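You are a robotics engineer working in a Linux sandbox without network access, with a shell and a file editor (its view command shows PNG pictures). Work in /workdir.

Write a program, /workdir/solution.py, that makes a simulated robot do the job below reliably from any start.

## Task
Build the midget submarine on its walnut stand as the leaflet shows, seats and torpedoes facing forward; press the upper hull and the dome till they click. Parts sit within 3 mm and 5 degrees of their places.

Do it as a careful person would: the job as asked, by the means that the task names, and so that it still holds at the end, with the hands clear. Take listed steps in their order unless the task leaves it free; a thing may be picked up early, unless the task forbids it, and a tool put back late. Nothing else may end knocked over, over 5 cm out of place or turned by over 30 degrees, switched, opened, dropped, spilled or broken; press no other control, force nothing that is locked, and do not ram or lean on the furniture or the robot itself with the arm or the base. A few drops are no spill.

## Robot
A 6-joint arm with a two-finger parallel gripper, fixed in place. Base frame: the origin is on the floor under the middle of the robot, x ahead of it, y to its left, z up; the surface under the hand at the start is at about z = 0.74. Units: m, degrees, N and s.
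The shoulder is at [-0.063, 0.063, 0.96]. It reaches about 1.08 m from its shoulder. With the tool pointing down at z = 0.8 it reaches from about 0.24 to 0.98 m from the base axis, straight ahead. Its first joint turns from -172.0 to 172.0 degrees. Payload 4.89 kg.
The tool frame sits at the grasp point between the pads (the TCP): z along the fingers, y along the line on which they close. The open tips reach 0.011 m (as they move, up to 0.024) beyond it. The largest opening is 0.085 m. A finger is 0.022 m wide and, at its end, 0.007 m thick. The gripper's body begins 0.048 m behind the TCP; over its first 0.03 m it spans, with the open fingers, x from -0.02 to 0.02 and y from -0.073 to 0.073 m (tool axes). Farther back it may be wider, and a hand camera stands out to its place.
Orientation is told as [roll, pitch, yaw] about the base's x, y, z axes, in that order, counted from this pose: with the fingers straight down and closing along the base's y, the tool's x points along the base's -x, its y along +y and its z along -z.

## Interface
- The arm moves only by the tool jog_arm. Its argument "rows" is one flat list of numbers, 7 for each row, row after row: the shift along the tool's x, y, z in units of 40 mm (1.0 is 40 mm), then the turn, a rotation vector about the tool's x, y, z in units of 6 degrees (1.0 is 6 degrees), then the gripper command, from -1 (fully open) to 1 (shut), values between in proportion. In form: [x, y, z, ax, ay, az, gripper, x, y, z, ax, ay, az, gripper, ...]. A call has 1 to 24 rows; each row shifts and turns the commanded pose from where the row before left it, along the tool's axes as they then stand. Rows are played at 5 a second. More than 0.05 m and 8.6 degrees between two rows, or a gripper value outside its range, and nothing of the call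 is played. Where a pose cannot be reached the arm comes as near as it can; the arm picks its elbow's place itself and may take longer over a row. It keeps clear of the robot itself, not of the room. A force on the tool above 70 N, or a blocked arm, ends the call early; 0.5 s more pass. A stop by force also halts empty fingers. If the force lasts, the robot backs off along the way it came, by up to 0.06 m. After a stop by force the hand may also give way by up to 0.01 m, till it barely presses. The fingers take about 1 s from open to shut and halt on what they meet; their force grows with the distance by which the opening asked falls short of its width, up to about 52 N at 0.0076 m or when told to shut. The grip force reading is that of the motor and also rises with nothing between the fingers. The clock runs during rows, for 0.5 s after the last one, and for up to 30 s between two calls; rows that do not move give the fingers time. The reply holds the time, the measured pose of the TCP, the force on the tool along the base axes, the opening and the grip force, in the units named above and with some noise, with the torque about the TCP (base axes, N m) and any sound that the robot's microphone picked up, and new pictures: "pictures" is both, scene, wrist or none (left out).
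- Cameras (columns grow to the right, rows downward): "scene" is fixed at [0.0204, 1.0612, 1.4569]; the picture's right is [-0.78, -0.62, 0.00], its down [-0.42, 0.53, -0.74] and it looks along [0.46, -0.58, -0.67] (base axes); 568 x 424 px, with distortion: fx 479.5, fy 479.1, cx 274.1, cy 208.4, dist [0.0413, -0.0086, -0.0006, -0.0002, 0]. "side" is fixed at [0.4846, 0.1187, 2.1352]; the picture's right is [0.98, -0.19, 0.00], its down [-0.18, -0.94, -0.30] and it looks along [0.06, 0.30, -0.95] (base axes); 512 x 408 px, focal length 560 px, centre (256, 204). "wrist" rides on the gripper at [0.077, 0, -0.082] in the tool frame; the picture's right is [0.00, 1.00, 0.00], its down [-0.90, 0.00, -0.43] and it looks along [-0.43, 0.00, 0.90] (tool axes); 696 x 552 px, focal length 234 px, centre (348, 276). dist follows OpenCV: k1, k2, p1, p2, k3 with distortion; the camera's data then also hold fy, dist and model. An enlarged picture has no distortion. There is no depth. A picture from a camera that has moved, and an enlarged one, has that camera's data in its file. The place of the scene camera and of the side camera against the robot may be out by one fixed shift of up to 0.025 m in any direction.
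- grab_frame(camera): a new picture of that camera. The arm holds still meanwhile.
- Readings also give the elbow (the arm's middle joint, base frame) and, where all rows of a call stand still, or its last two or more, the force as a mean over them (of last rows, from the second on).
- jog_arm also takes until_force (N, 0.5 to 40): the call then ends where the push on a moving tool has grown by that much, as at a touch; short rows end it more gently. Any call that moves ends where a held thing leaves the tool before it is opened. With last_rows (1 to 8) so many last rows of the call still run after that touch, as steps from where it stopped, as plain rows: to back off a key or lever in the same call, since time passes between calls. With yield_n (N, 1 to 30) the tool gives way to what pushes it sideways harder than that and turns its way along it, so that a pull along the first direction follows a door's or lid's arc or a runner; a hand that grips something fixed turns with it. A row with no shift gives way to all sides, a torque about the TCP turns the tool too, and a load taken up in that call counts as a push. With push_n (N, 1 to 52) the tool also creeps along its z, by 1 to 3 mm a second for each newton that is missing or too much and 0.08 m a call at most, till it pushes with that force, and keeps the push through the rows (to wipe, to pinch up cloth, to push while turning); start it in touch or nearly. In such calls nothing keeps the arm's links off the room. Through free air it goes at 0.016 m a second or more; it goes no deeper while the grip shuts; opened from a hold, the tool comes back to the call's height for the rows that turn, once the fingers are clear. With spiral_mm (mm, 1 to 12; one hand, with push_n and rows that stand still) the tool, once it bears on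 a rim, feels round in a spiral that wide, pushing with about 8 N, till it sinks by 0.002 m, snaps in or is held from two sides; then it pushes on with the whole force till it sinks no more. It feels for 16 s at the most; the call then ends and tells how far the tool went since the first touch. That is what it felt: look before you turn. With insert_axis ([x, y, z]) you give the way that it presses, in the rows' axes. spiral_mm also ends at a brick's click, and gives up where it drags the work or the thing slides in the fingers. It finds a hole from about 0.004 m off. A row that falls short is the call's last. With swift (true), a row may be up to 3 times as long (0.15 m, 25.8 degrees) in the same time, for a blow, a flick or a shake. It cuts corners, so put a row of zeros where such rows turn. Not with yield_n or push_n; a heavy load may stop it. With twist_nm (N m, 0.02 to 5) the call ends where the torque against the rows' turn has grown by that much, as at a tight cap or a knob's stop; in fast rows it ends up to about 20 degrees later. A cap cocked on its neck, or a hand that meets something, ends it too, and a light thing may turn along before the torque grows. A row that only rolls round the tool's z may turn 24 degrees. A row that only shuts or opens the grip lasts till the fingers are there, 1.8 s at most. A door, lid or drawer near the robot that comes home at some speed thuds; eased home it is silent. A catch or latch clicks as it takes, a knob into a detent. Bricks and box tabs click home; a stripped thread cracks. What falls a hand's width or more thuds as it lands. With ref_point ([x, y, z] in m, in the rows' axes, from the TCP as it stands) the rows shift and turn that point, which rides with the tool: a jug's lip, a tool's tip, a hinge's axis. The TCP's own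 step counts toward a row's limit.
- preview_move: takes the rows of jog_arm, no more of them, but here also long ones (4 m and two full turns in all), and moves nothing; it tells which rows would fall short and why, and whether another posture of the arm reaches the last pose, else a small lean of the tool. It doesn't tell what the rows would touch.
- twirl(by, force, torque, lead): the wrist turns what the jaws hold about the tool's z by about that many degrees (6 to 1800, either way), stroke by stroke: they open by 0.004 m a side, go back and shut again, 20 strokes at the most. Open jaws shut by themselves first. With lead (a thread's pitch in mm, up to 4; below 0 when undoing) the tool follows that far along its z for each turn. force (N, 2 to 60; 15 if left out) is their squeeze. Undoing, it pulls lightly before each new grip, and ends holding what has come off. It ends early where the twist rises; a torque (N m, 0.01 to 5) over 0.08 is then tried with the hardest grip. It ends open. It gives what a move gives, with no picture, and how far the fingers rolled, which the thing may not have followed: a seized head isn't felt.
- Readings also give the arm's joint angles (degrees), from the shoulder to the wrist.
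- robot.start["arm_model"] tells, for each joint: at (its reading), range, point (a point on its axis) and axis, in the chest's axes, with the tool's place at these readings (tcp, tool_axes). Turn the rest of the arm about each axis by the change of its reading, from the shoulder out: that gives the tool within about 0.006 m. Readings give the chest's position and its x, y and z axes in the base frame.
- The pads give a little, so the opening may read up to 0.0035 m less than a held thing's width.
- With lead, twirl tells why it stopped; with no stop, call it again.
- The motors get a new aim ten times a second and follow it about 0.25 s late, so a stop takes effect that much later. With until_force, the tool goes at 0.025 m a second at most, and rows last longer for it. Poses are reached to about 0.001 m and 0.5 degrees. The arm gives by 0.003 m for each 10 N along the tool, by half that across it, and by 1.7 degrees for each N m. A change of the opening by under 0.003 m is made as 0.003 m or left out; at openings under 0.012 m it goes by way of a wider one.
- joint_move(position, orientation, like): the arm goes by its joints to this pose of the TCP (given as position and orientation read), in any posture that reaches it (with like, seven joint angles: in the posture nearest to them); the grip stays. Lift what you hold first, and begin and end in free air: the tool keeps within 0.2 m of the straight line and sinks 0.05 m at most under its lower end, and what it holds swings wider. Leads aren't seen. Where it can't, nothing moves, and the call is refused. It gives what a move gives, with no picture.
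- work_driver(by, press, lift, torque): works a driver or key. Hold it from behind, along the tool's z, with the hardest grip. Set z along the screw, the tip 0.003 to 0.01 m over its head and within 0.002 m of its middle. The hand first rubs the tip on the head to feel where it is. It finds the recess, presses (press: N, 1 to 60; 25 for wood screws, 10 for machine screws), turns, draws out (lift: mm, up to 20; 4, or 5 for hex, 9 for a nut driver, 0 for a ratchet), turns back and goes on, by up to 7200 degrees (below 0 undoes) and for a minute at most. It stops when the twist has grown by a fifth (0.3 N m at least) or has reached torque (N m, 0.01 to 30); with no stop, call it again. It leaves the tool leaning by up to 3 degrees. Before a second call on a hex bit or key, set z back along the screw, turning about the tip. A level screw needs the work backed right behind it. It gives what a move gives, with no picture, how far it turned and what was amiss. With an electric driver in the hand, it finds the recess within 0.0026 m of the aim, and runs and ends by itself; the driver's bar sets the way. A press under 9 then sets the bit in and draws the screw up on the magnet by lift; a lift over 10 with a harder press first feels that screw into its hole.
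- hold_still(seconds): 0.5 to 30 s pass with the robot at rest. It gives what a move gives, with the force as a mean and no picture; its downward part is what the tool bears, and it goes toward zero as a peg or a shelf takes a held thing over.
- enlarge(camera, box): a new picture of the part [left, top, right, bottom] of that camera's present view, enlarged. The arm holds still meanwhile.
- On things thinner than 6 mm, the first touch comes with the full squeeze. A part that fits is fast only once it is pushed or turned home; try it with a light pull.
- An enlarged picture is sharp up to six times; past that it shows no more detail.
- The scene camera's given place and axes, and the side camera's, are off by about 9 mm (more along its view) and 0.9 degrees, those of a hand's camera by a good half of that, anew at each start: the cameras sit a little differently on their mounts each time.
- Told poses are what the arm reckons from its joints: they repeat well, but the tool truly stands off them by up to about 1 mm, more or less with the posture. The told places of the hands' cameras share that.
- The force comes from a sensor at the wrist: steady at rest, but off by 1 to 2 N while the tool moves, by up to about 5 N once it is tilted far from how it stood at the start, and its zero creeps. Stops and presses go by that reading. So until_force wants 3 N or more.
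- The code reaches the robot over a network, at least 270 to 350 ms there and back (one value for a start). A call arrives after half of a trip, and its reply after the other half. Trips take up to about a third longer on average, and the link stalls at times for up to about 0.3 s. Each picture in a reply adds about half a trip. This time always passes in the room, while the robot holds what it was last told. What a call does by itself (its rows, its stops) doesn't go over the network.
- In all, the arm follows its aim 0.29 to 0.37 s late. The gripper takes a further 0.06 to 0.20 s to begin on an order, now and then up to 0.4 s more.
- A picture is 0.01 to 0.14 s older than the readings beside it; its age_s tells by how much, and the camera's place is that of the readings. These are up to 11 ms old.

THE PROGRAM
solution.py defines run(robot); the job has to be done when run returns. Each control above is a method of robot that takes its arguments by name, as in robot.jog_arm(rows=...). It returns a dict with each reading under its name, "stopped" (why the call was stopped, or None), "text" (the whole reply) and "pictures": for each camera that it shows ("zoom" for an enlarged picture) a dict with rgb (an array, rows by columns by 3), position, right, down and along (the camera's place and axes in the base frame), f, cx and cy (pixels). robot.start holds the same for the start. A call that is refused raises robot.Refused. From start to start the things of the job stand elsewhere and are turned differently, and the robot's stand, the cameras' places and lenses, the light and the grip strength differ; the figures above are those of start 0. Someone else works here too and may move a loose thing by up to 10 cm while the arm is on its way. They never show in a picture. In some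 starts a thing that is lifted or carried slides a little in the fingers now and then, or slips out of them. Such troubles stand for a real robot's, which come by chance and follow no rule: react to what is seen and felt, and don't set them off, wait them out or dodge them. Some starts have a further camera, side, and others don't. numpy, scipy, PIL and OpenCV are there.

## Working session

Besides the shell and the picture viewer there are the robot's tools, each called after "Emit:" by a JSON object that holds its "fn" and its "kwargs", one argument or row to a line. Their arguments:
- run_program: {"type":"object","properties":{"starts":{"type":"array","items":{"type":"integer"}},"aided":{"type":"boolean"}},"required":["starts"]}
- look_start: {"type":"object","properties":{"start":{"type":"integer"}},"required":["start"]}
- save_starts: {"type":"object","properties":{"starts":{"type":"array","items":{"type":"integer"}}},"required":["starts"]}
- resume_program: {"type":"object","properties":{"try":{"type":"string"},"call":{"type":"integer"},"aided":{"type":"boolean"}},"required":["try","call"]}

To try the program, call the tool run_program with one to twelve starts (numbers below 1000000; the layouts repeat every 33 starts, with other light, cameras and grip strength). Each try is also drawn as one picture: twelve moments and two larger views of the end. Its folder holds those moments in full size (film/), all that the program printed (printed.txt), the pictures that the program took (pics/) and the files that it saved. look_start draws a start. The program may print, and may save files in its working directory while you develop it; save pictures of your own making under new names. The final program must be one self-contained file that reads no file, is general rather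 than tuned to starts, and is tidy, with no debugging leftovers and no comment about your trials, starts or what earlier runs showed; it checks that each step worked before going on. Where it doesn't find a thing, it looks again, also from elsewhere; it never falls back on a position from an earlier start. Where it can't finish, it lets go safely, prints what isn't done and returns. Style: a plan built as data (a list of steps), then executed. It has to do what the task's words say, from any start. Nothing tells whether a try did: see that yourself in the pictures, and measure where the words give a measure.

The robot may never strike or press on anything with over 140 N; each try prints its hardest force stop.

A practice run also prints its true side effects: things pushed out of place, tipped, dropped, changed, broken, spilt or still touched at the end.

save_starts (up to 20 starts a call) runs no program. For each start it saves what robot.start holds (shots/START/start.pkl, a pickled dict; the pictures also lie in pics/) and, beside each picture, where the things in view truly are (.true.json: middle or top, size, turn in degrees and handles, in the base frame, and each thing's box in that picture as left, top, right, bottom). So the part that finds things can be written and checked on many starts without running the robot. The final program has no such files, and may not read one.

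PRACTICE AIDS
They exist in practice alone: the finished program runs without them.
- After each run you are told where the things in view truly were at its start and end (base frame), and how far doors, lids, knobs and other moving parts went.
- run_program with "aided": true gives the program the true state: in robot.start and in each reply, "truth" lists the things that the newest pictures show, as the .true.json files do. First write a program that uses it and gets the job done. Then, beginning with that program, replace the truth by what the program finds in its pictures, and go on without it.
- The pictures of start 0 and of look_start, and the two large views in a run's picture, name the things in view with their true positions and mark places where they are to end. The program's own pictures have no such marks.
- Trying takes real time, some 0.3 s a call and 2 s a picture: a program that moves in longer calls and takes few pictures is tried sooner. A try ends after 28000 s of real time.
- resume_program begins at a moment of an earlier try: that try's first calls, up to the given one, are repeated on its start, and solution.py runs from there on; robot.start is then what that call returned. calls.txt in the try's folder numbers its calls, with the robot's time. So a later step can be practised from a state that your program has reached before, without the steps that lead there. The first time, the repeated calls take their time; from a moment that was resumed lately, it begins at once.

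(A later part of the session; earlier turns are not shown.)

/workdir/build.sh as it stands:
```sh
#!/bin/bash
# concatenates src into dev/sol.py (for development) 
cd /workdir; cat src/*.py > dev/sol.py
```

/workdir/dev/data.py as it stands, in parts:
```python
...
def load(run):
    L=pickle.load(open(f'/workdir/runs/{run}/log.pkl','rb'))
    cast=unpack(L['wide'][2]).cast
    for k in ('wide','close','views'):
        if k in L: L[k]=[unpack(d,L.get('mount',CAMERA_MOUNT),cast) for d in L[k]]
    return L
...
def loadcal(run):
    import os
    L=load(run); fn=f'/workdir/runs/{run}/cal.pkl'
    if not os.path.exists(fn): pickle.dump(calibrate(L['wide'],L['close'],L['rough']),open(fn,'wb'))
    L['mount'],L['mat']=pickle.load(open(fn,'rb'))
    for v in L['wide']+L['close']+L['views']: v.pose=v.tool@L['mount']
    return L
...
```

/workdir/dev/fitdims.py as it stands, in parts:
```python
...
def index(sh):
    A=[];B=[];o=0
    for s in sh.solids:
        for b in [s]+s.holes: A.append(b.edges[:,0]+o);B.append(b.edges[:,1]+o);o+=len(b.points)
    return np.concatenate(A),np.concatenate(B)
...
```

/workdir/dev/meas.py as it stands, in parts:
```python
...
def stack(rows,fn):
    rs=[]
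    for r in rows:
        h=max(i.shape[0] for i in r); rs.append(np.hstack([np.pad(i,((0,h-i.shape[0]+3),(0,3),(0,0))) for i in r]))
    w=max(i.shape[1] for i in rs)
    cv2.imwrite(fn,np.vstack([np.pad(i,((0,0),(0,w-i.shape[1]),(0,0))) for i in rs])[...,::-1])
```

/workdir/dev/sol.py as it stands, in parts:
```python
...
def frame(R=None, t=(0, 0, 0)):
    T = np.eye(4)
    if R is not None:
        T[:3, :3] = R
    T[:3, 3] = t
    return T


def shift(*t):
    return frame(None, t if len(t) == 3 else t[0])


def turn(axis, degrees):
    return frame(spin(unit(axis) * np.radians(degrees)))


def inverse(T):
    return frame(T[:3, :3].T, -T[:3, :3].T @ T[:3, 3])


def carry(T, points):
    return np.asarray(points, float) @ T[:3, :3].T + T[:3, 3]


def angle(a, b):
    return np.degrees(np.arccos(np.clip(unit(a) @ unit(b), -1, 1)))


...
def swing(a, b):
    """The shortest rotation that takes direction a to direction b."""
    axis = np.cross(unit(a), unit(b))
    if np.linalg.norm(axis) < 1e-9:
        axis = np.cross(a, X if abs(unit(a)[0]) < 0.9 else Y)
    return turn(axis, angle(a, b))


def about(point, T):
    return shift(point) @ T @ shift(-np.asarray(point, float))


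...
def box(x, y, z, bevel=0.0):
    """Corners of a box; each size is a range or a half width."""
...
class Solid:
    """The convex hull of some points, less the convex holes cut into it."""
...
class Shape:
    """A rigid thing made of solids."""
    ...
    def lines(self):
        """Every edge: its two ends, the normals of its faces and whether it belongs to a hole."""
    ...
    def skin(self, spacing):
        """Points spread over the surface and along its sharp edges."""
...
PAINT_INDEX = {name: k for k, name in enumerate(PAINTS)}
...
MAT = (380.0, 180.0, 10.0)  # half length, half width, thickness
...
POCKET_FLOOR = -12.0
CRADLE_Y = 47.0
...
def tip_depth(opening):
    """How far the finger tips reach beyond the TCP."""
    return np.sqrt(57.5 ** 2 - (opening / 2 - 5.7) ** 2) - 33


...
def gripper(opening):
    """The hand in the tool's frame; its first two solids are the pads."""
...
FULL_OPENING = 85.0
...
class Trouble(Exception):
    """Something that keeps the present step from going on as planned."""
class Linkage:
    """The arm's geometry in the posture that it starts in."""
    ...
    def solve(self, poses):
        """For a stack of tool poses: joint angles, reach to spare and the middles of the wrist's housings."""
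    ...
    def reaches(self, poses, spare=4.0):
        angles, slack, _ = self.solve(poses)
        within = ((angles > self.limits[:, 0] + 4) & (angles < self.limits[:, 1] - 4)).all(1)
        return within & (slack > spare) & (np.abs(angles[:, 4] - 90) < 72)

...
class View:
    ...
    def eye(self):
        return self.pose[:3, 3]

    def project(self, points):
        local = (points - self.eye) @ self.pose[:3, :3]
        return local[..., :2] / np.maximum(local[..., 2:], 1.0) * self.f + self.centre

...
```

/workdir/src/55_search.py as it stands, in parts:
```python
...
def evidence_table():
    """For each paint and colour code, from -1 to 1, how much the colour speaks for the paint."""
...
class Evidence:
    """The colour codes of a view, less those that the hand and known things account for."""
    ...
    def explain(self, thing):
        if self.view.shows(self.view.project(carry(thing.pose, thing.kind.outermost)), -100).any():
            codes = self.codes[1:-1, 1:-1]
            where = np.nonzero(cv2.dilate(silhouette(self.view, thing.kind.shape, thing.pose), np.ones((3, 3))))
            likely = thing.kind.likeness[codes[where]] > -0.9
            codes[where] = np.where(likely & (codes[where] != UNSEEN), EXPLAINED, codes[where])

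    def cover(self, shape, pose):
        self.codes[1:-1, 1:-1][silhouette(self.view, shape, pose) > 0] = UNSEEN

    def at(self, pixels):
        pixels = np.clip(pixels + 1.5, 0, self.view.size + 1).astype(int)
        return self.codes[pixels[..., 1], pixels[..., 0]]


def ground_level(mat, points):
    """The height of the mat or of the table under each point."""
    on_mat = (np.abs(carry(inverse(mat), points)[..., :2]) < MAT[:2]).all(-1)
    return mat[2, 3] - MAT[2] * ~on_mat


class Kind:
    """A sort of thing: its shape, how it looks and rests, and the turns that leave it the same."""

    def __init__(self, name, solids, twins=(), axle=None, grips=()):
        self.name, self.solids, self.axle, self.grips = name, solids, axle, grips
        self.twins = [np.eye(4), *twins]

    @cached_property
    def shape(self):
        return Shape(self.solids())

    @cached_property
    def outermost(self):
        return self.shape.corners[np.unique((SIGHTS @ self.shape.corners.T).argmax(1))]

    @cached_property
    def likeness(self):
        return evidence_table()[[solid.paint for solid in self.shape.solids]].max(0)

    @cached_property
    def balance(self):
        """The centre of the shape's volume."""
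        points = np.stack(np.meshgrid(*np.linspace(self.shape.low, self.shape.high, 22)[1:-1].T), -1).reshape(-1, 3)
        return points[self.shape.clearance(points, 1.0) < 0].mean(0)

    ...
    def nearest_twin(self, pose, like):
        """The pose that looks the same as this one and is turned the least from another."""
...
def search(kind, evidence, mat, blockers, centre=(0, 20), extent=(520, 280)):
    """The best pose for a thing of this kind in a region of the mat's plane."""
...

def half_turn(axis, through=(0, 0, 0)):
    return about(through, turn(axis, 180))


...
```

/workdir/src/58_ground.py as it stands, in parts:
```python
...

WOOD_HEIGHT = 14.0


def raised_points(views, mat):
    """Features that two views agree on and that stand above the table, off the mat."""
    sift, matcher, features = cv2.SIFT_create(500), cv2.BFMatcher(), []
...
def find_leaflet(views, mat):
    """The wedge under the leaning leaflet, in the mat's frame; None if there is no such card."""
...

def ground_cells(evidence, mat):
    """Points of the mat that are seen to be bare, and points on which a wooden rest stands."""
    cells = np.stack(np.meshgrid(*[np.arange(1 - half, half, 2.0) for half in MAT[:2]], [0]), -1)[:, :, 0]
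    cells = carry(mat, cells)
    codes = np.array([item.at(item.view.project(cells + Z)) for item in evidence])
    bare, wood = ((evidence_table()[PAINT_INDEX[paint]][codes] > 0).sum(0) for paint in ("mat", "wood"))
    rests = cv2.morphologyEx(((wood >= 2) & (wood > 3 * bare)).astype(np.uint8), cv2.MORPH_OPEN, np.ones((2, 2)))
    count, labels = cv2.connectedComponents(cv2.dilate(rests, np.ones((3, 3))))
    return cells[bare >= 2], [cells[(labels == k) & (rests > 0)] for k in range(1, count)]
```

View /tmp/a.png

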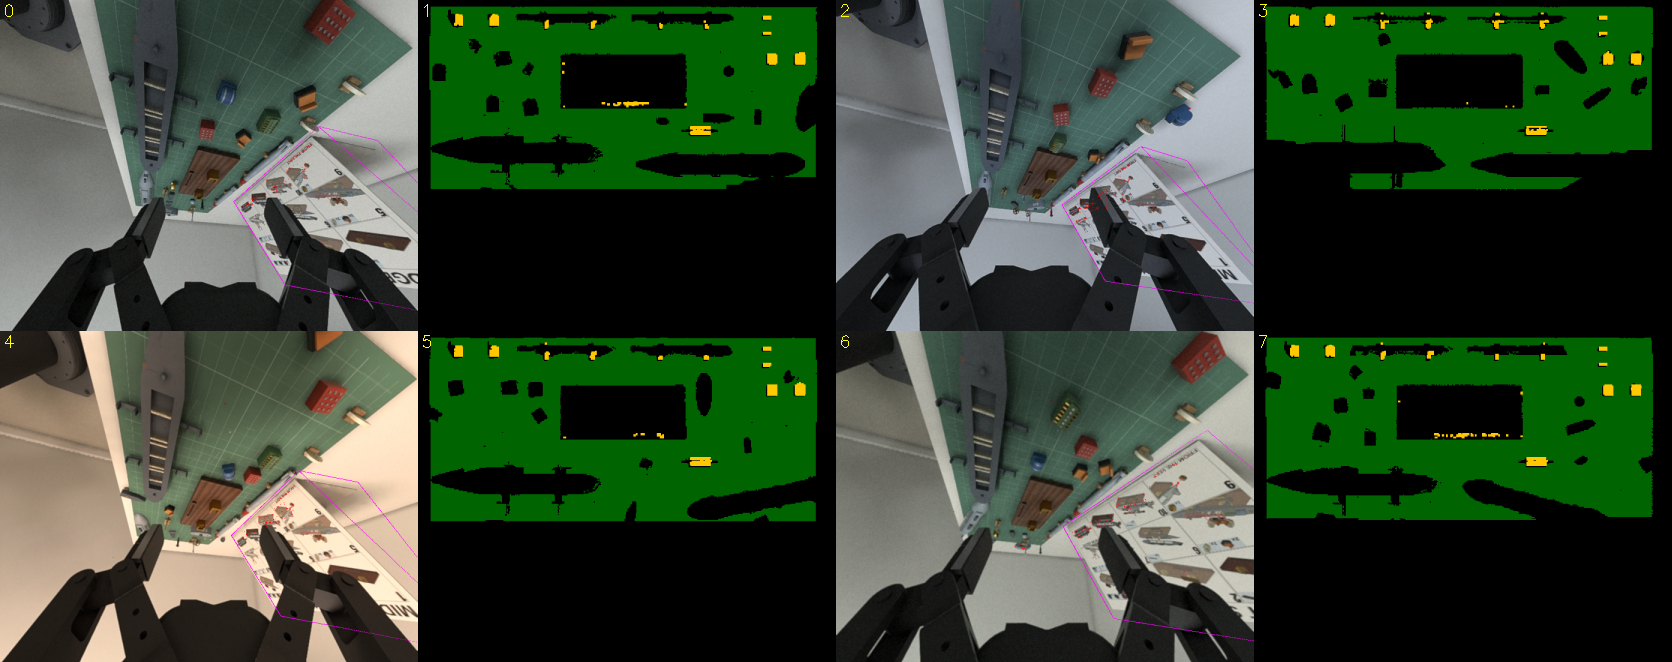

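```bash
cd /workdir; python - <<'E'
p='/workdir/src/55_search.py'; s=open(p).read()
a=s.index('def half_turn'); s=s[:a].rstrip()+'\n'
s=s.replace('''    def __init__(self, name, solids, twins=(), axle=None, grips=()):
        self.name, self.solids, self.axle, self.grips = name, solids, axle, grips
        self.twins = [np.eye(4), *twins]
''','''    def __init__(self, name, solids, grips=(), twins=(), axle=None):
        self.name, self.solids, self.axle, self.grips = name, solids, axle, grips
        self.twins = [np.eye(4), *twins]
''').replace('''    @cached_property
    def likeness''','''    @cached_property
    def fine_skin(self):
        return self.shape.skin(2.5)

    @cached_property
    def coarse_skin(self):
        return self.shape.skin(8.0)

    @cached_property
    def likeness''')
open(p,'w').write(s)
p='/workdir/src/58_ground.py'; s=open(p).read()
s=s.replace("\nWOOD_HEIGHT = 14.0\n\n\n","\n")
a=s.index('def ground_cells')
s=s[:a]+'''def paint_votes(evidence, points, paint):
    """In how many views each point has the colour of a paint."""
    return sum(evidence_table()[PAINT_INDEX[paint]][item.at(item.view.project(points))] > 0 for item in evidence)


def mat_cells(mat, pitch):
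    return carry(mat, np.stack(np.meshgrid(*[np.arange(pitch / 2 - half, half, pitch) for half in MAT[:2]], [0]), -1)[:, :, 0])


def find_rests(evidence, mat):
    """The wooden rests on the mat, each as a block over its foot."""
    def wooden(points):
        wood = paint_votes(evidence, points, "wood")
        return (wood >= 2) & (wood > 3 * paint_votes(evidence, points, "mat"))

    cells = mat_cells(mat, 2.0)
    feet = cv2.morphologyEx(wooden(cells + Z).astype(np.uint8), cv2.MORPH_OPEN, np.ones((2, 2)))
    count, labels = cv2.connectedComponents(cv2.dilate(feet, np.ones((5, 5))))
    rests = []
    for foot in (cells[(labels == k) & (feet > 0)] for k in range(1, count)):
        if len(foot) >= 8:
            height = 5 + 3 * sum(wooden(foot + Z * level).mean() > 0.25 for level in (5, 8, 11))
            rests.append(Shape([Solid((foot[:, None] + box(1, 1, (0, height))).reshape(-1, 3), "wood")]))
    return rests
'''
open(p,'w').write(s)
E
cat > src/60_plan.py <<'E'


# ---------------------------------------------------------------- the plan

Grip = namedtuple("Grip", "axis width patch cost")


def grip(axis, x, y, z, cost=0.0):
    """A grip across a box: the pads close along the axis, on the box's two faces."""
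    corners = box(x, y, z)
    patch = np.stack(np.meshgrid(*np.linspace(corners.min(0), corners.max(0), 11).T), -1).reshape(-1, 3)
    return Grip(axis, np.ptp(corners @ axis), patch - np.outer((patch - patch.mean(0)) @ axis, axis), cost)


def half_turn(axis, through=(0, 0, 0)):
    return about(through, turn(axis, 180))


STAND = Kind("stand", stand)
NAMEPLATE = Kind("nameplate", nameplate,
                 [grip(Y, 10, 1.83, (2, 21)), grip(X, 35.05, 1.5, (1, 21), 3), grip(Z, 10, 1.5, (0, 21.9), 3)],
                 [half_turn(axis, (0, 0, 10.95)) for axis in (X, Y, Z)])
LOWER_HULL = Kind("lower hull", lower_hull, [grip(Y, (2, 22), 24, (-12, -3))])
UPPER_HULL = Kind("upper hull", upper_hull, [grip(Y, (-3, 17), 5, (27, 32.5)), grip(Y, (0, 20), 24, (3, 6), 3)])
MOTOR = Kind("motor", motor,
             [grip(X, 10.55, 6, (14, 25)), grip(Y, 7, 10.55, (18.55, 18.55), 0.5), grip(X, 11.6, 12, (1, 13)),
              grip(Y, 11, 12.6, (1, 13)), grip(Z, 8, 0, (0, 29.1), 1)], [half_turn(Z)])
ENGINE = Kind("engine", engine,
              [grip(Y, 12, 12.6, (1, 22)), grip(X, 17.6, 12, (1, 22), 0.2), grip(Z, 12, 5, (0, 27.7), 1)], [half_turn(Z)])
BATTERY = Kind("battery", battery,
               [grip(Y, 13, 12.6, (1, 24)), grip(X, 13.6, 12, (1, 24), 0.2), grip(Z, 13, 12, (0, 24.5), 1)], [half_turn(Z)])
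SEAT = Kind("seat", seat,
            [grip(Y, (-9.5, 8.5), 10.55, (16, 21)), grip(Y, 10, 12.6, (1, 15.5)), grip(X, 10.55, 12, (1, 15.5), 0.2)])
BULKHEAD = Kind("bulkhead", bulkhead,
                [grip(Y, 2, 19.5, (13, 18)), grip(X, 2.15, 12, (2, 28), 1), grip(Z, 1.5, 5, (0, 31.85), 2)], [half_turn(Z)])
FIN = Kind("tail fin", fin,
           [grip(Y, 12, 6.45, (1, 10.5)), grip(X, 14, 6, (1, 10.5), 0.5), grip(Y, (-13, 1), 1.86, (13, 27), 1.5),
            grip(Z, (-13, -4), 1.5, (0, 33.7), 3)])
CASING = Kind("bow casing", casing,
              [grip(Y, (-15, 7), 8.93, (1, 12)), grip(Z, (-15, 7), 8, (0, 12.6), 0.5), grip(X, 30.85, 1.9, (1, 12), 1)])
TOWER = Kind("conning tower", tower,
             [grip(Y, (-8, 16), 15, (1, 31)), grip(Z, 5, 5, (0, 38), 2), grip(X, (-40.4, 42), 3, (1, 31), 2)])
MAST = Kind("air mast", mast, [grip(Y, 0, 8, (36.3, 39.7)), grip(Y, 0, 4.92, (15, 33))], axle=Z)
PERISCOPE = Kind("periscope", periscope, [grip(Y, 0, 5.48, (16, 34))], axle=Z)
DOME = Kind("dome", dome, [grip(Y, 0, 10.9, (1, 9))], axle=Z)
PROPELLER = Kind("propeller", propeller, [grip(Y, 5.5, 14.9, 0), grip(X, 6, 9, 9, 1)], [half_turn(Z)], axle=X)
TORPEDO = Kind("torpedo", torpedo, [grip(Y, (-3, 17), 9.08, 0)], axle=X)

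# The order in which things are looked for: the large and the plainly coloured first.
INVENTORY = (STAND, LOWER_HULL, UPPER_HULL, TORPEDO, TORPEDO, TOWER, BATTERY, BATTERY, MOTOR, ENGINE, SEAT, SEAT,
             NAMEPLATE, PROPELLER, BULKHEAD, BULKHEAD, CASING, FIN, DOME, MAST, PERISCOPE)

# A part goes to its place in the carrier's frame, along a way, for the last so many millimetres in a guide.
Step = namedtuple("Step", "label kind carrier place depth way click", defaults=(-Z, False))
PLAN = [
    Step("nameplate", NAMEPLATE, STAND, (0, -12.3, 17.5), 5.3),
    Step("lower hull", LOWER_HULL, STAND, (0, 40, 71.8), 8),
    Step("motor", MOTOR, LOWER_HULL, (-71, 0, POCKET_FLOOR), 12),
    Step("engine", ENGINE, LOWER_HULL, (-38, 0, POCKET_FLOOR), 12),
    Step("aft battery", BATTERY, LOWER_HULL, (63, 0, POCKET_FLOOR), 12),
    Step("fore battery", BATTERY, LOWER_HULL, (94, 0, POCKET_FLOOR), 12),
    Step("aft seat", SEAT, LOWER_HULL, (2, 0, POCKET_FLOOR), 12),
    Step("fore seat", SEAT, LOWER_HULL, (27, 0, POCKET_FLOOR), 12),
    Step("aft bulkhead", BULKHEAD, LOWER_HULL, (-14.5, 0, POCKET_FLOOR), 12),
    Step("fore bulkhead", BULKHEAD, LOWER_HULL, (43.5, 0, POCKET_FLOOR), 12),
    Step("upper hull", UPPER_HULL, LOWER_HULL, (0, 0, 0), 20, click=True),
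    Step("tail fin", FIN, UPPER_HULL, (-135, 0, 18), 7),
    Step("bow casing", CASING, UPPER_HULL, (90, 0, 26.8), 7),
    Step("conning tower", TOWER, UPPER_HULL, (12, 0, 26.8), 7),
    Step("air mast", MAST, TOWER, (-28, 0, 17.95), 13.9),
    Step("periscope", PERISCOPE, TOWER, (28, 0, 17.95), 13.9),
    Step("dome", DOME, TOWER, (0, 0, 31.85), 6.2, click=True),
    Step("propeller", PROPELLER, LOWER_HULL, (-171, 0, -2.1), 15, way=X),
    Step("port torpedo", TORPEDO, LOWER_HULL, (10, CRADLE_Y, -15.3), 10),
    Step("starboard torpedo", TORPEDO, LOWER_HULL, (10, -CRADLE_Y, -15.3), 10),
]
E
cat > src/65_world.py <<'E'


# ---------------------------------------------------------------- the bench as it is known

class Thing:
    """A thing on the bench; the parts that are mounted on it move along with it."""

    def __init__(self, kind, pose):
        self.kind, self.pose, self.riders, self.mounted = kind, pose, [], False

    @property
    def middle(self):
        return carry(self.pose, self.kind.shape.middle)

    def move(self, pose):
        for rider in self.riders:
            rider.move(pose @ inverse(self.pose) @ rider.pose)
        self.pose = pose


class Bench:
    """The mat, the things, and the rests and the leaflet that are to be left alone."""

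    def __init__(self, mat):
        self.mat, self.things, self.fixtures = mat, [], []
        self.add_fixture(Shape([Solid(box(*MAT[:2], (-MAT[2], 0)), "mat")]), mat)

    def add_fixture(self, shape, pose):
        self.fixtures.append(Thing(Kind("fixture", lambda: shape.solids), pose))

    def others(self, *left_out):
        return [thing for thing in self.things + self.fixtures[1:] if thing not in left_out]

    def blockers(self, *left_out):
        return [(thing.kind.shape, thing.pose) for thing in self.others(*left_out)]

    def obstacles(self, centre, *left_out):
        """Points on everything round a centre, close together where it is near."""
        rim = self.fixtures[0].kind.shape.lines[:2]
        points = [carry(self.mat, np.linspace(*rim, 300).reshape(-1, 3))]
        for thing in self.others(*left_out):
            near = thing.kind.shape.clearance(carry(inverse(thing.pose), [centre]), 70)[0] < 70
            fine = carry(thing.pose, thing.kind.fine_skin if near else np.zeros((0, 3)))
            points += [fine[np.linalg.norm(fine - centre, axis=1) < 70], carry(thing.pose, thing.kind.coarse_skin)]
        points = np.concatenate(points)
        distance = np.linalg.norm(points - centre, axis=1)
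        return points[(distance < 330) & (points[:, 2] > centre[2] - 60 + 0.3 * distance)]

    def clearance(self, points, limit, *left_out):
        """How far each point is from the nearest thing or from the ground, up to the limit."""
        flat = points.reshape(-1, 3)
        gaps = np.minimum(flat[:, 2] - ground_level(self.mat, flat), limit)
        for thing in self.others(*left_out):
            corners = carry(thing.pose, thing.kind.outermost)
            rows = np.flatnonzero(flat[:, 2] < corners[:, 2].max() + limit)
            rows = rows[((flat[rows] > corners.min(0) - limit) & (flat[rows] < corners.max(0) + limit)).all(1)]
            gaps[rows] = np.minimum(gaps[rows], thing.kind.shape.clearance(carry(inverse(thing.pose), flat[rows]), limit))
        return gaps.reshape(points.shape[:-1])
E
cat > src/70_holds.py <<'E'


# ---------------------------------------------------------------- choosing how to hold a part

FRONT_CELL, FRONT_CORNER = 0.5, np.array([-70.0, 0.0])
LEAST_BITE = 1.8
REGRASP_COST = 5.0


@lru_cache(maxsize=None)
def hand_front(opening, margin):
    """Over the tool's x and |y|: how far along its z the hand reaches, kept clear by a margin."""
    x, y = np.meshgrid(np.arange(380), np.arange(180), indexing="ij")
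    cells = (np.stack([x, y], -1) + 0.5) * FRONT_CELL + FRONT_CORNER
    front = np.full(x.shape, -1e4, np.float32)
    for solid in gripper(opening).solids:
        under = ((cells >= solid.low[:2]) & (cells <= solid.high[:2])).all(-1)
        lift = np.where(np.abs(solid.normals[:, 2]) < 1e-6, 1e-6, solid.normals[:, 2])
        levels = -(cells[under] @ solid.normals[:, :2].T + solid.offsets) / lift
        top, bottom = levels[:, lift > 0].min(1), levels[:, lift < 0].max(1)
        front[under] = np.maximum(front[under], np.where(top >= bottom, top, -1e4))
    if not margin:
        return front

    def widened(front, by):
        return cv2.dilate(front, np.ones((2 * round(by / FRONT_CELL) + 1,) * 2)) + 0.7 * by

    return np.maximum(widened(front, margin), widened(np.where(front < -45, front, -1e4), 4 * margin))


def advance(tools, points, front):
    """How far each tool may go along its z before the hand meets a point."""
    room = np.full(len(tools), 99.0)
    for first in range(0, len(tools) if len(points) else 0, 100):
        some = tools[first:first + 100].astype(np.float32)
        local = (points.astype(np.float32) - some[:, None, :3, 3]) @ some[:, :3, :3]
        i = np.clip((local[..., 0] - FRONT_CORNER[0]) / FRONT_CELL, 0, front.shape[0] - 1).astype(int)
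        j = np.minimum(np.abs(local[..., 1]) / FRONT_CELL, front.shape[1] - 1).astype(int)
        room[first:first + 100] = (local[..., 2] - front[i, j]).min(1)
    return room


def along_z(tools, distances):
    tools = tools.copy()
    tools[..., :3, 3] += tools[..., :3, 2] * np.asarray(distances)[..., None]
    return tools


# The tool's frames about a part, with the span by which the TCP may go on from each: from the least
# that still bites to the most that is of use.
Holds = namedtuple("Holds", "frames width least most cost")


@lru_cache(maxsize=None)
def holds_of(kind):
    rows = []
    for axis, width, patch, cost in kind.grips:
        centre, tip = patch.mean(0), tip_depth(width)
        wider = kind.fine_skin[np.abs((kind.fine_skin - centre) @ axis) > width / 2 + 0.7]
        start = frame(np.array([np.cross(axis, np.roll(axis, 1)), axis, np.roll(axis, 1)]).T, centre)
        for degrees, flip in itertools.product(range(0, 360, 15), (0, 180)):
            tool = start @ turn(Y, degrees) @ turn(Z, flip)
            local = carry(inverse(tool), patch)
            first, last = np.percentile(local[np.abs(local[:, 0]) < 10.5, 2], (10, 100))
            most = min(np.clip(last + 1, first + 7, first + 18) - tip,
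                       advance(tool[None], wider, hand_front(round(width), 0))[0] - 0.6,
                       advance(tool[None], kind.fine_skin, hand_front(min(round(width + 2.5), 85), 0))[0] - 0.6)
            if most >= first + LEAST_BITE - tip:
                rows.append((tool, width, first + LEAST_BITE - tip, most, cost))
    return Holds(*map(np.array, zip(*rows)))


Rating = namedtuple("Rating", "cost depth opening")


def rate_holds(bench, linkage, thing, poses, gaps, way=-Z, wanted=True):
    """For each pose of a part and each hold: the cost, the depth and the opening of the free hand.

    The gaps list (room on each side of the part, cost); the part comes or leaves along the way.
    """
    holds = holds_of(thing.kind)
    tools = poses[:, None] @ holds.frames
    rating = Rating(*np.full((3, *tools.shape[:2]), np.inf))
    tilt = np.degrees(np.arccos(np.clip(-tools[..., 2, 2], -1, 1)))
    i, h = np.nonzero((tilt < 80) & wanted)
    tools, tilt = tools[i, h], tilt[i, h]
    deepest = along_z(tools, holds.most[h])
    _, slack, housings = linkage.solve(deepest)
    possible = (linkage.reaches(deepest, 2) & linkage.reaches(along_z(deepest, -30), 2)
                & linkage.reaches(shift(-30 * way) @ deepest, 2))
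    possible[possible] = bench.clearance(housings[possible], 80, thing).min(1, initial=80) > 72
    base = holds.cost[h] + (tilt / 32) ** 2 + np.exp(-np.maximum(slack, 0) / 8)
    points = bench.obstacles(carry(poses[0], thing.kind.shape.middle), thing)
    for width in np.unique(holds.width):
        rows = np.flatnonzero(possible & (holds.width[h] == width))
        shut = np.minimum.reduce([advance(shift(-back * way) @ tools[rows], points, hand_front(round(width), 1))
                                  for back in (0, 10)] + [holds.most[h[rows]]])
        for gap, extra in gaps:
            opening = min(round(width + 2 * gap), FULL_OPENING)
            depth = np.minimum(shut, advance(tools[rows], points, hand_front(opening, 1)))
            corners = np.r_[gripper(opening).corners, gripper(round(width)).corners]
            placed = corners @ tools[rows, :3, :3].transpose(0, 2, 1) + deepest[rows, None, :3, 3]
            above = placed[..., 2] - ground_level(bench.mat, placed) - np.where(corners[:, 2] < -45, 6, 1.2)
            depth = np.minimum(depth, holds.most[h[rows]] - above.min(1) / tools[rows, 2, 2])
            spare = depth - holds.least[h[rows]]
            cost = np.where(spare >= 0, base[rows] + extra + (np.maximum(5 - spare, 0) / 4) ** 2, np.inf)
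            better = cost < rating.cost[i[rows], h[rows]]
            for column, values in zip(rating, (cost, depth, np.full(len(rows), opening))):
                column[i[rows[better]], h[rows[better]]] = values[better]
    return rating


PICK_GAPS = ((5, 0), (2.5, 0.5), (1.3, 2))
RELEASE_GAPS = ((3, 0), (1.8, 0.3))

# One carry of a part: where it is taken to be, the hold, where it goes, and the openings before and after.
Carry = namedtuple("Carry", "source hold width goal opening release final cost")


def variants(kind, pose):
    """Poses that differ only by a turn about the part's axle, one of them with its y level."""
    if kind.axle is None:
        return [pose]
    R, across = pose[:3, :3], np.cross(kind.axle, Y)
    if abs(R[2] @ kind.axle) < 0.99:
        pose = pose @ turn(kind.axle, np.degrees(np.arctan2(-R[2] @ Y, R[2] @ across)))
    return [pose @ turn(kind.axle, degrees) for degrees in range(0, 360, 10)]


def resting_poses(kind, spot):
    """The ways in which a part can safely be set down on a spot."""
    poses = []
    for down, margin in sorted(kind.footings, key=lambda footing: -footing[1])[:6]:
        if margin > 14:
            pose = swing(down, -Z) @ shift(-kind.shape.middle)
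            pose = shift(0, 0, (kind.shape.corners - kind.shape.middle).dot(down).max()) @ pose
            poses += [shift(spot) @ turn(Z, yaw) @ pose for yaw in range(0, 360, 15)]
    return np.array(poses)


def plan_carry(bench, linkage, thing, goals, way, free_spots):
    """The first carry of the cheapest way to one of the goals, by way of the mat where need be."""
    holds = holds_of(thing.kind)
    sources, goals = np.array(variants(thing.kind, thing.pose)), np.array(goals)
    take = rate_holds(bench, linkage, thing, sources, PICK_GAPS)
    put = rate_holds(bench, linkage, thing, goals, RELEASE_GAPS, way)
    direct = put.cost.min(0)
    options = [(put.cost, put, goals, True)]
    if (take.cost.min(0) + direct).min() > REGRASP_COST + 1:
        stages = [resting_poses(thing.kind, spot) for spot in free_spots()]
        stages = [(poses, rate_holds(bench, linkage, thing, poses, PICK_GAPS[:2])) for poses in stages if len(poses)]
        onward = direct
        for _ in range(3):
            costs = [rating.cost + REGRASP_COST + (rating.cost + onward).min(1, keepdims=True) for _, rating in stages]
            onward = np.min([direct] + [cost.min(0) for cost in costs], axis=0)
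        options += [(cost, rating, poses, False) for cost, (poses, rating) in zip(costs, stages)]
    cost, put, goals, final = min(options, key=lambda option: (take.cost.min(0) + option[0].min(0)).min())
    turned = np.arccos(np.clip((np.einsum("aij,bij->ab", sources[:, :3, :3], goals[:, :3, :3]) - 1) / 2, -1, 1))
    facing = (sources[:, None] @ holds.frames)[..., :3, 0] @ bench.mat[:3, 1]
    total = (take.cost + 0.15 * facing)[:, None] + cost + 0.1 * turned[..., None]
    s, g, h = np.unravel_index(total.argmin(), total.shape)
    if not np.isfinite(total[s, g, h]):
        raise Trouble("there is no way to hold it")
    hold = along_z(holds.frames[h], min(take.depth[s, h], put.depth[g, h]))
    return Carry(sources[s], hold, holds.width[h], goals[g], take.opening[s, h], put.opening[g, h], final, total[s, g, h])
E
./build.sh; cat > dev/t_plan.py <<'E'
import sys; sys.path.insert(0,'/workdir/dev')
from data import *
class R: start=pickle.load(open('/workdir/shots/17/start.pkl','rb'))
LK=Linkage(R.start)
def survey(name):
    L=loadcal(name); mat=L['mat']; B=Bench(mat); V=L['views']+L['close']; ev=[Evidence(v) for v in V]
    lf=find_leaflet(V,mat); B.add_fixture(lf,mat)
    for e in ev: e.cover(lf,mat)
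    for kind in INVENTORY:
        f=search(kind,ev,mat,B.blockers()); th=Thing(kind,kind.nearest_twin(f.pose,mat)); B.things.append(th)
        print(kind.name,'%.2f %.2f %.2f tilt %d'%(f.worth,f.support,f.match,angle(th.pose[:3,2],Z)),end='; ')
        for e in ev: e.explain(th)
    for r in find_rests(ev,mat): B.add_fixture(r,np.eye(4)); print(carry(inverse(mat),r.middle).round(),end='')
    print()
    return B
def simulate(B):
    for st in PLAN:
        th=next(t for t in B.things if t.kind is st.kind and not t.mounted); car=next(t for t in B.things if t.kind is st.carrier)
        goal=car.pose@shift(st.place); goals=[g for tw in st.kind.twins for g in variants(st.kind,goal@tw)]
        for n in range(4):
            t=time.time()
            try: c=plan_carry(B,LK,th,goals,car.pose[:3,:3]@st.way,lambda:[carry(B.mat,(-180,-110,0)),carry(B.mat,(-280,-110,0))])
            except Trouble as e: print(st.label,'FAIL',e); th.pose=goal; break
            a,b=c.source@c.hold,c.goal@c.hold
            print('%-18s cost %.1f final %d w %.1f open %d/%d tilt %d -> %d tip %s axis %s %.1fs'%(st.label,c.cost,c.final,c.width,c.opening,c.release,angle(a[:3,2],-Z),angle(b[:3,2],-Z),carry(c.hold,(0,0,tip_depth(c.width))),c.hold[:3,1].round(),time.time()-t))
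            th.pose=c.goal
            if c.final: break
        th.mounted=True
if __name__=='__main__':
    for n in sys.argv[1:]: simulate(survey(n))
E
OMP_NUM_THREADS=1 python dev/t_plan.py 008_start27 008_start10
```

```text
stand 0.66 0.57 0.87 tilt 0; lower hull 0.77 0.70 0.81 tilt 0; upper hull 0.69 0.76 0.77 tilt 0; torpedo 0.68 0.76 0.84 tilt 0; torpedo 0.66 0.76 0.84 tilt 0; conning tower 0.73 0.71 0.76 tilt 89; battery 0.78 0.68 0.77 tilt 179; battery 0.68 0.61 0.77 tilt 178; motor 0.84 0.68 0.77 tilt 2; engine 0.89 0.66 0.75 tilt 0; seat 0.70 0.64 0.65 tilt 0; seat 0.66 0.63 0.66 tilt 1; nameplate 0.77 0.75 0.87 tilt 0; propeller 0.83 0.68 0.84 tilt 0; bulkhead 0.70 0.68 0.74 tilt 0; bulkhead 0.76 0.75 0.73 tilt 0; bow casing 0.70 0.75 0.63 tilt 1; tail fin 0.77 0.73 0.85 tilt 0; dome 0.99 0.89 0.84 tilt 1; air mast 0.52 0.61 0.68 tilt 1; periscope 0.38 0.69 0.30 tilt 0; [151. -63.   7.][292.  78.   7.][347.  77.   7.][282. 127.   4.][-149.  145.    7.][-57. 146.   7.][ 74. 142.   7.][164. 142.   7.][-321.  153.    6.][-253.  153.    6.][282. 158.   4.]
nameplate          cost 0.0 final 1 w 3.7 open 14/10 tilt 0 -> 0 tip [-0.   -0.   13.07] axis [0. 1. 0.] 2.0s
lower hull         cost 0.0 final 1 w 48.0 open 58/54 tilt 0 -> 0 tip [ 12.   0. -13.] axis [ 0. -1.  0.] 1.0s
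motor              cost -0.1 final 1 w 21.1 open 31/27 tilt 2 -> 0 tip [ 0. -0. 14.] axis [-1. -0.  0.] 0.7s
engine             cost -0.0 final 1 w 25.2 open 35/31 tilt 0 -> 0 tip [-0.   -0.   12.71] axis [ 0. -1.  0.] 0.4s
aft battery        cost 13.7 final 0 w 25.2 open 35/35 tilt 45 -> 45 tip [ 3.73 -0.   16.23] axis [-0. -1.  0.] 1.0s
aft battery        cost 4.9 final 1 w 25.2 open 35/31 tilt 59 -> 29 tip [-3.14 -0.   17.93] axis [0. 1. 0.] 0.0s
fore battery       cost 14.0 final 0 w 25.2 open 35/35 tilt 45 -> 44 tip [-3.7 -0.  16.2] axis [-0. -1. -0.] 0.9s
fore battery       cost 5.1 final 1 w 25.2 open 35/31 tilt 59 -> 29 tip [ 3.51 -0.   18.57] axis [ 0. -1. -0.] 0.0s
aft seat           cost 0.8 final 1 w 21.1 open 31/27 tilt 0 -> 0 tip [-0.5  0.  16.2] axis [ 0. -1.  0.] 0.1s
fore seat          cost 0.8 final 1 w 21.1 open 31/27 tilt 1 -> 0 tip [-0.5  0.  16.2] axis [ 0. -1.  0.] 0.2s
aft bulkhead       cost 0.3 final 1 w 39.0 open 49/45 tilt 0 -> 0 tip [ 0.   0.  12.7] axis [ 0. -1.  0.] 0.4s
fore bulkhead      cost 0.3 final 1 w 39.0 open 49/45 tilt 0 -> 0 tip [ 0.   0.  12.7] axis [ 0. -1.  0.] 0.1s
upper hull         cost 0.9 final 1 w 10.0 open 20/16 tilt 0 -> 0 tip [ 7.   0.  27.4] axis [0. 1. 0.] 0.3s
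tail fin           cost 0.1 final 1 w 12.9 open 23/19 tilt 0 -> 0 tip [ 0.  -0.   0.7] axis [0. 1. 0.] 0.3s
bow casing         cost -0.0 final 1 w 17.9 open 28/24 tilt 1 -> 0 tip [-4.   -0.    1.52] axis [0. 1. 0.] 0.5s
conning tower      cost 17.3 final 0 w 38.0 open 48/48 tilt 0 -> 0 tip [-0.   -5.55 19.  ] axis [-0.  0. -1.] 0.9s
conning tower      cost 8.6 final 1 w 82.4 open 85/85 tilt 59 -> 30 tip [ 0.8   1.19 18.06] axis [1. 0. 0.] 0.7s
air mast           cost -0.1 final 1 w 16.0 open 26/22 tilt 1 -> 0 tip [ 0.   -0.   32.36] axis [0. 1. 0.] 0.3s
periscope          cost -0.1 final 1 w 11.0 open 21/17 tilt 0 -> 0 tip [ 0.  0. 15.] axis [0. 1. 0.] 0.4s
dome               cost -0.1 final 1 w 21.8 open 32/28 tilt 1 -> 0 tip [ 0.   -0.    1.58] axis [ 0. -1.  0.] 0.4s
propeller          cost -0.0 final 1 w 29.8 open 40/36 tilt 0 -> 0 tip [ 0.  0. -7.] axis [ 0. -1.  0.] 0.7s
port torpedo       cost 0.7 final 1 w 18.2 open 28/24 tilt 0 -> 20 tip [ 7.    0.   -4.81] axis [ 0. -1.  0.] 0.9s
starboard torpedo  cost 0.6 final 1 w 18.2 open 28/24 tilt 0 -> 20 tip [ 7.    0.   -5.08] axis [ 0. -1.  0.] 0.6s
stand 0.71 0.63 0.86 tilt 0; lower hull 0.76 0.71 0.78 tilt 0; upper hull 0.64 0.73 0.79 tilt 0; torpedo 0.69 0.79 0.80 tilt 0; torpedo 0.66 0.76 0.84 tilt 0; conning tower 0.90 0.82 0.83 tilt 0; battery 0.77 0.68 0.79 tilt 179; battery 0.73 0.66 0.76 tilt 179; motor 0.87 0.69 0.80 tilt 2; engine 0.92 0.70 0.69 tilt 0; seat 0.75 0.67 0.66 tilt 0; seat 0.73 0.68 0.64 tilt 0; nameplate 0.75 0.76 0.83 tilt 0; propeller 0.84 0.68 0.84 tilt 0; bulkhead 0.69 0.72 0.66 tilt 0; bulkhead 0.76 0.79 0.65 tilt 0; bow casing 0.68 0.80 0.52 tilt 0; tail fin 0.86 0.77 0.81 tilt 0; dome 0.81 0.72 0.65 tilt 130; air mast 0.66 0.75 0.63 tilt 0; periscope -0.06 0.01 0.37 tilt 82; [152. -63.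   7.][292.  77.   7.][347.  78.   7.][282. 126.   4.][-149.  144.    7.][-58. 144.   7.][ 73. 140.   7.][163. 140.   7.][-321.  153.    6.][-252.  151.    6.][282. 158.   4.]
nameplate          cost 0.1 final 1 w 3.7 open 14/10 tilt 0 -> 0 tip [-0.   -0.   13.52] axis [0. 1. 0.] 0.1s
lower hull         cost 0.0 final 1 w 48.0 open 58/54 tilt 0 -> 0 tip [ 12.   0. -13.] axis [ 0. -1.  0.] 0.0s
motor              cost 4.6 final 1 w 21.1 open 31/27 tilt 30 -> 30 tip [ 0.08  0.   18.41] axis [0. 1. 0.] 0.1s
engine             cost 0.0 final 1 w 25.2 open 35/31 tilt 0 -> 0 tip [-0.   -0.   12.71] axis [0. 1. 0.] 0.1s
aft battery        cost 13.7 final 0 w 25.2 open 35/35 tilt 45 -> 44 tip [-3.89 -0.   16.39] axis [-0. -1. -0.] 0.9s
aft battery        cost 4.9 final 1 w 25.2 open 35/31 tilt 59 -> 29 tip [ 3.14 -0.   17.93] axis [ 0. -1. -0.] 0.0s
fore battery       cost 13.9 final 0 w 25.2 open 35/35 tilt 45 -> 45 tip [ 4.36 -0.   16.86] axis [-0. -1.  0.] 0.9s
fore battery       cost 5.0 final 1 w 25.2 open 35/31 tilt 59 -> 29 tip [-3.51 -0.   18.57] axis [0. 1. 0.] 0.0s
aft seat           cost 0.8 final 1 w 21.1 open 31/27 tilt 0 -> 0 tip [-0.5  0.  16.2] axis [ 0. -1.  0.] 0.0s
fore seat          cost 0.8 final 1 w 21.1 open 31/27 tilt 0 -> 0 tip [-0.5  0.  16.2] axis [0. 1. 0.] 0.0s
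aft bulkhead       cost 0.3 final 1 w 39.0 open 49/45 tilt 0 -> 0 tip [ 0.   0.  12.7] axis [0. 1. 0.] 0.4s
fore bulkhead      cost 0.4 final 1 w 39.0 open 49/45 tilt 0 -> 0 tip [ 0.   0.  12.7] axis [0. 1. 0.] 0.1s
upper hull         cost 0.9 final 1 w 10.0 open 20/16 tilt 0 -> 0 tip [ 7.   0.  27.4] axis [ 0. -1.  0.] 0.0s
tail fin           cost -0.0 final 1 w 12.9 open 23/19 tilt 0 -> 0 tip [ 0.   -0.    1.22] axis [ 0. -1.  0.] 0.0s
bow casing         cost -0.0 final 1 w 17.9 open 28/24 tilt 0 -> 0 tip [-4.   -0.    1.65] axis [0. 1. 0.] 0.0s
conning tower      cost 0.4 final 1 w 30.0 open 40/36 tilt 14 -> 14 tip [ 2.82  0.   11.61] axis [0. 1. 0.] 0.0s
air mast           cost -0.1 final 1 w 16.0 open 26/22 tilt 0 -> 0 tip [ 0.   -0.   32.36] axis [0. 1. 0.] 0.2s
periscope          cost 3.7 final 1 w 11.0 open 21/17 tilt 37 -> 45 tip [ 0.46  0.   25.46] axis [0. 1. 0.] 0.1s
dome FAIL there is no way to hold it
propeller          cost -0.0 final 1 w 29.8 open 40/36 tilt 0 -> 0 tip [-0.  0.  7.] axis [0. 1. 0.] 0.5s
port torpedo       cost 0.7 final 1 w 18.2 open 28/24 tilt 0 -> 20 tip [ 7.    0.   -4.87] axis [ 0. -1.  0.] 0.4s
starboard torpedo  cost 0.6 final 1 w 18.2 open 28/24 tilt 0 -> 20 tip [7.   0.   5.02] axis [0. 1. 0.] 0.6s
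```

```bash
cd /workdir; ls; wc -l src/*.py; cat build.sh
```

```text
build.sh
dev
pics
runs
shots
solution.py
src
start0
   15 src/00_head.py
  260 src/10_geom.py
  187 src/20_kit.py
  116 src/30_arm.py
  186 src/40_camera.py
   79 src/50_fit.py
  269 src/55_search.py
   69 src/58_ground.py
   76 src/60_plan.py
   58 src/65_world.py
  165 src/70_holds.py
 1480 total
#!/bin/bash
# concatenates src into dev/sol.py (for development) 
cd /workdir; cat src/*.py > dev/sol.py
```

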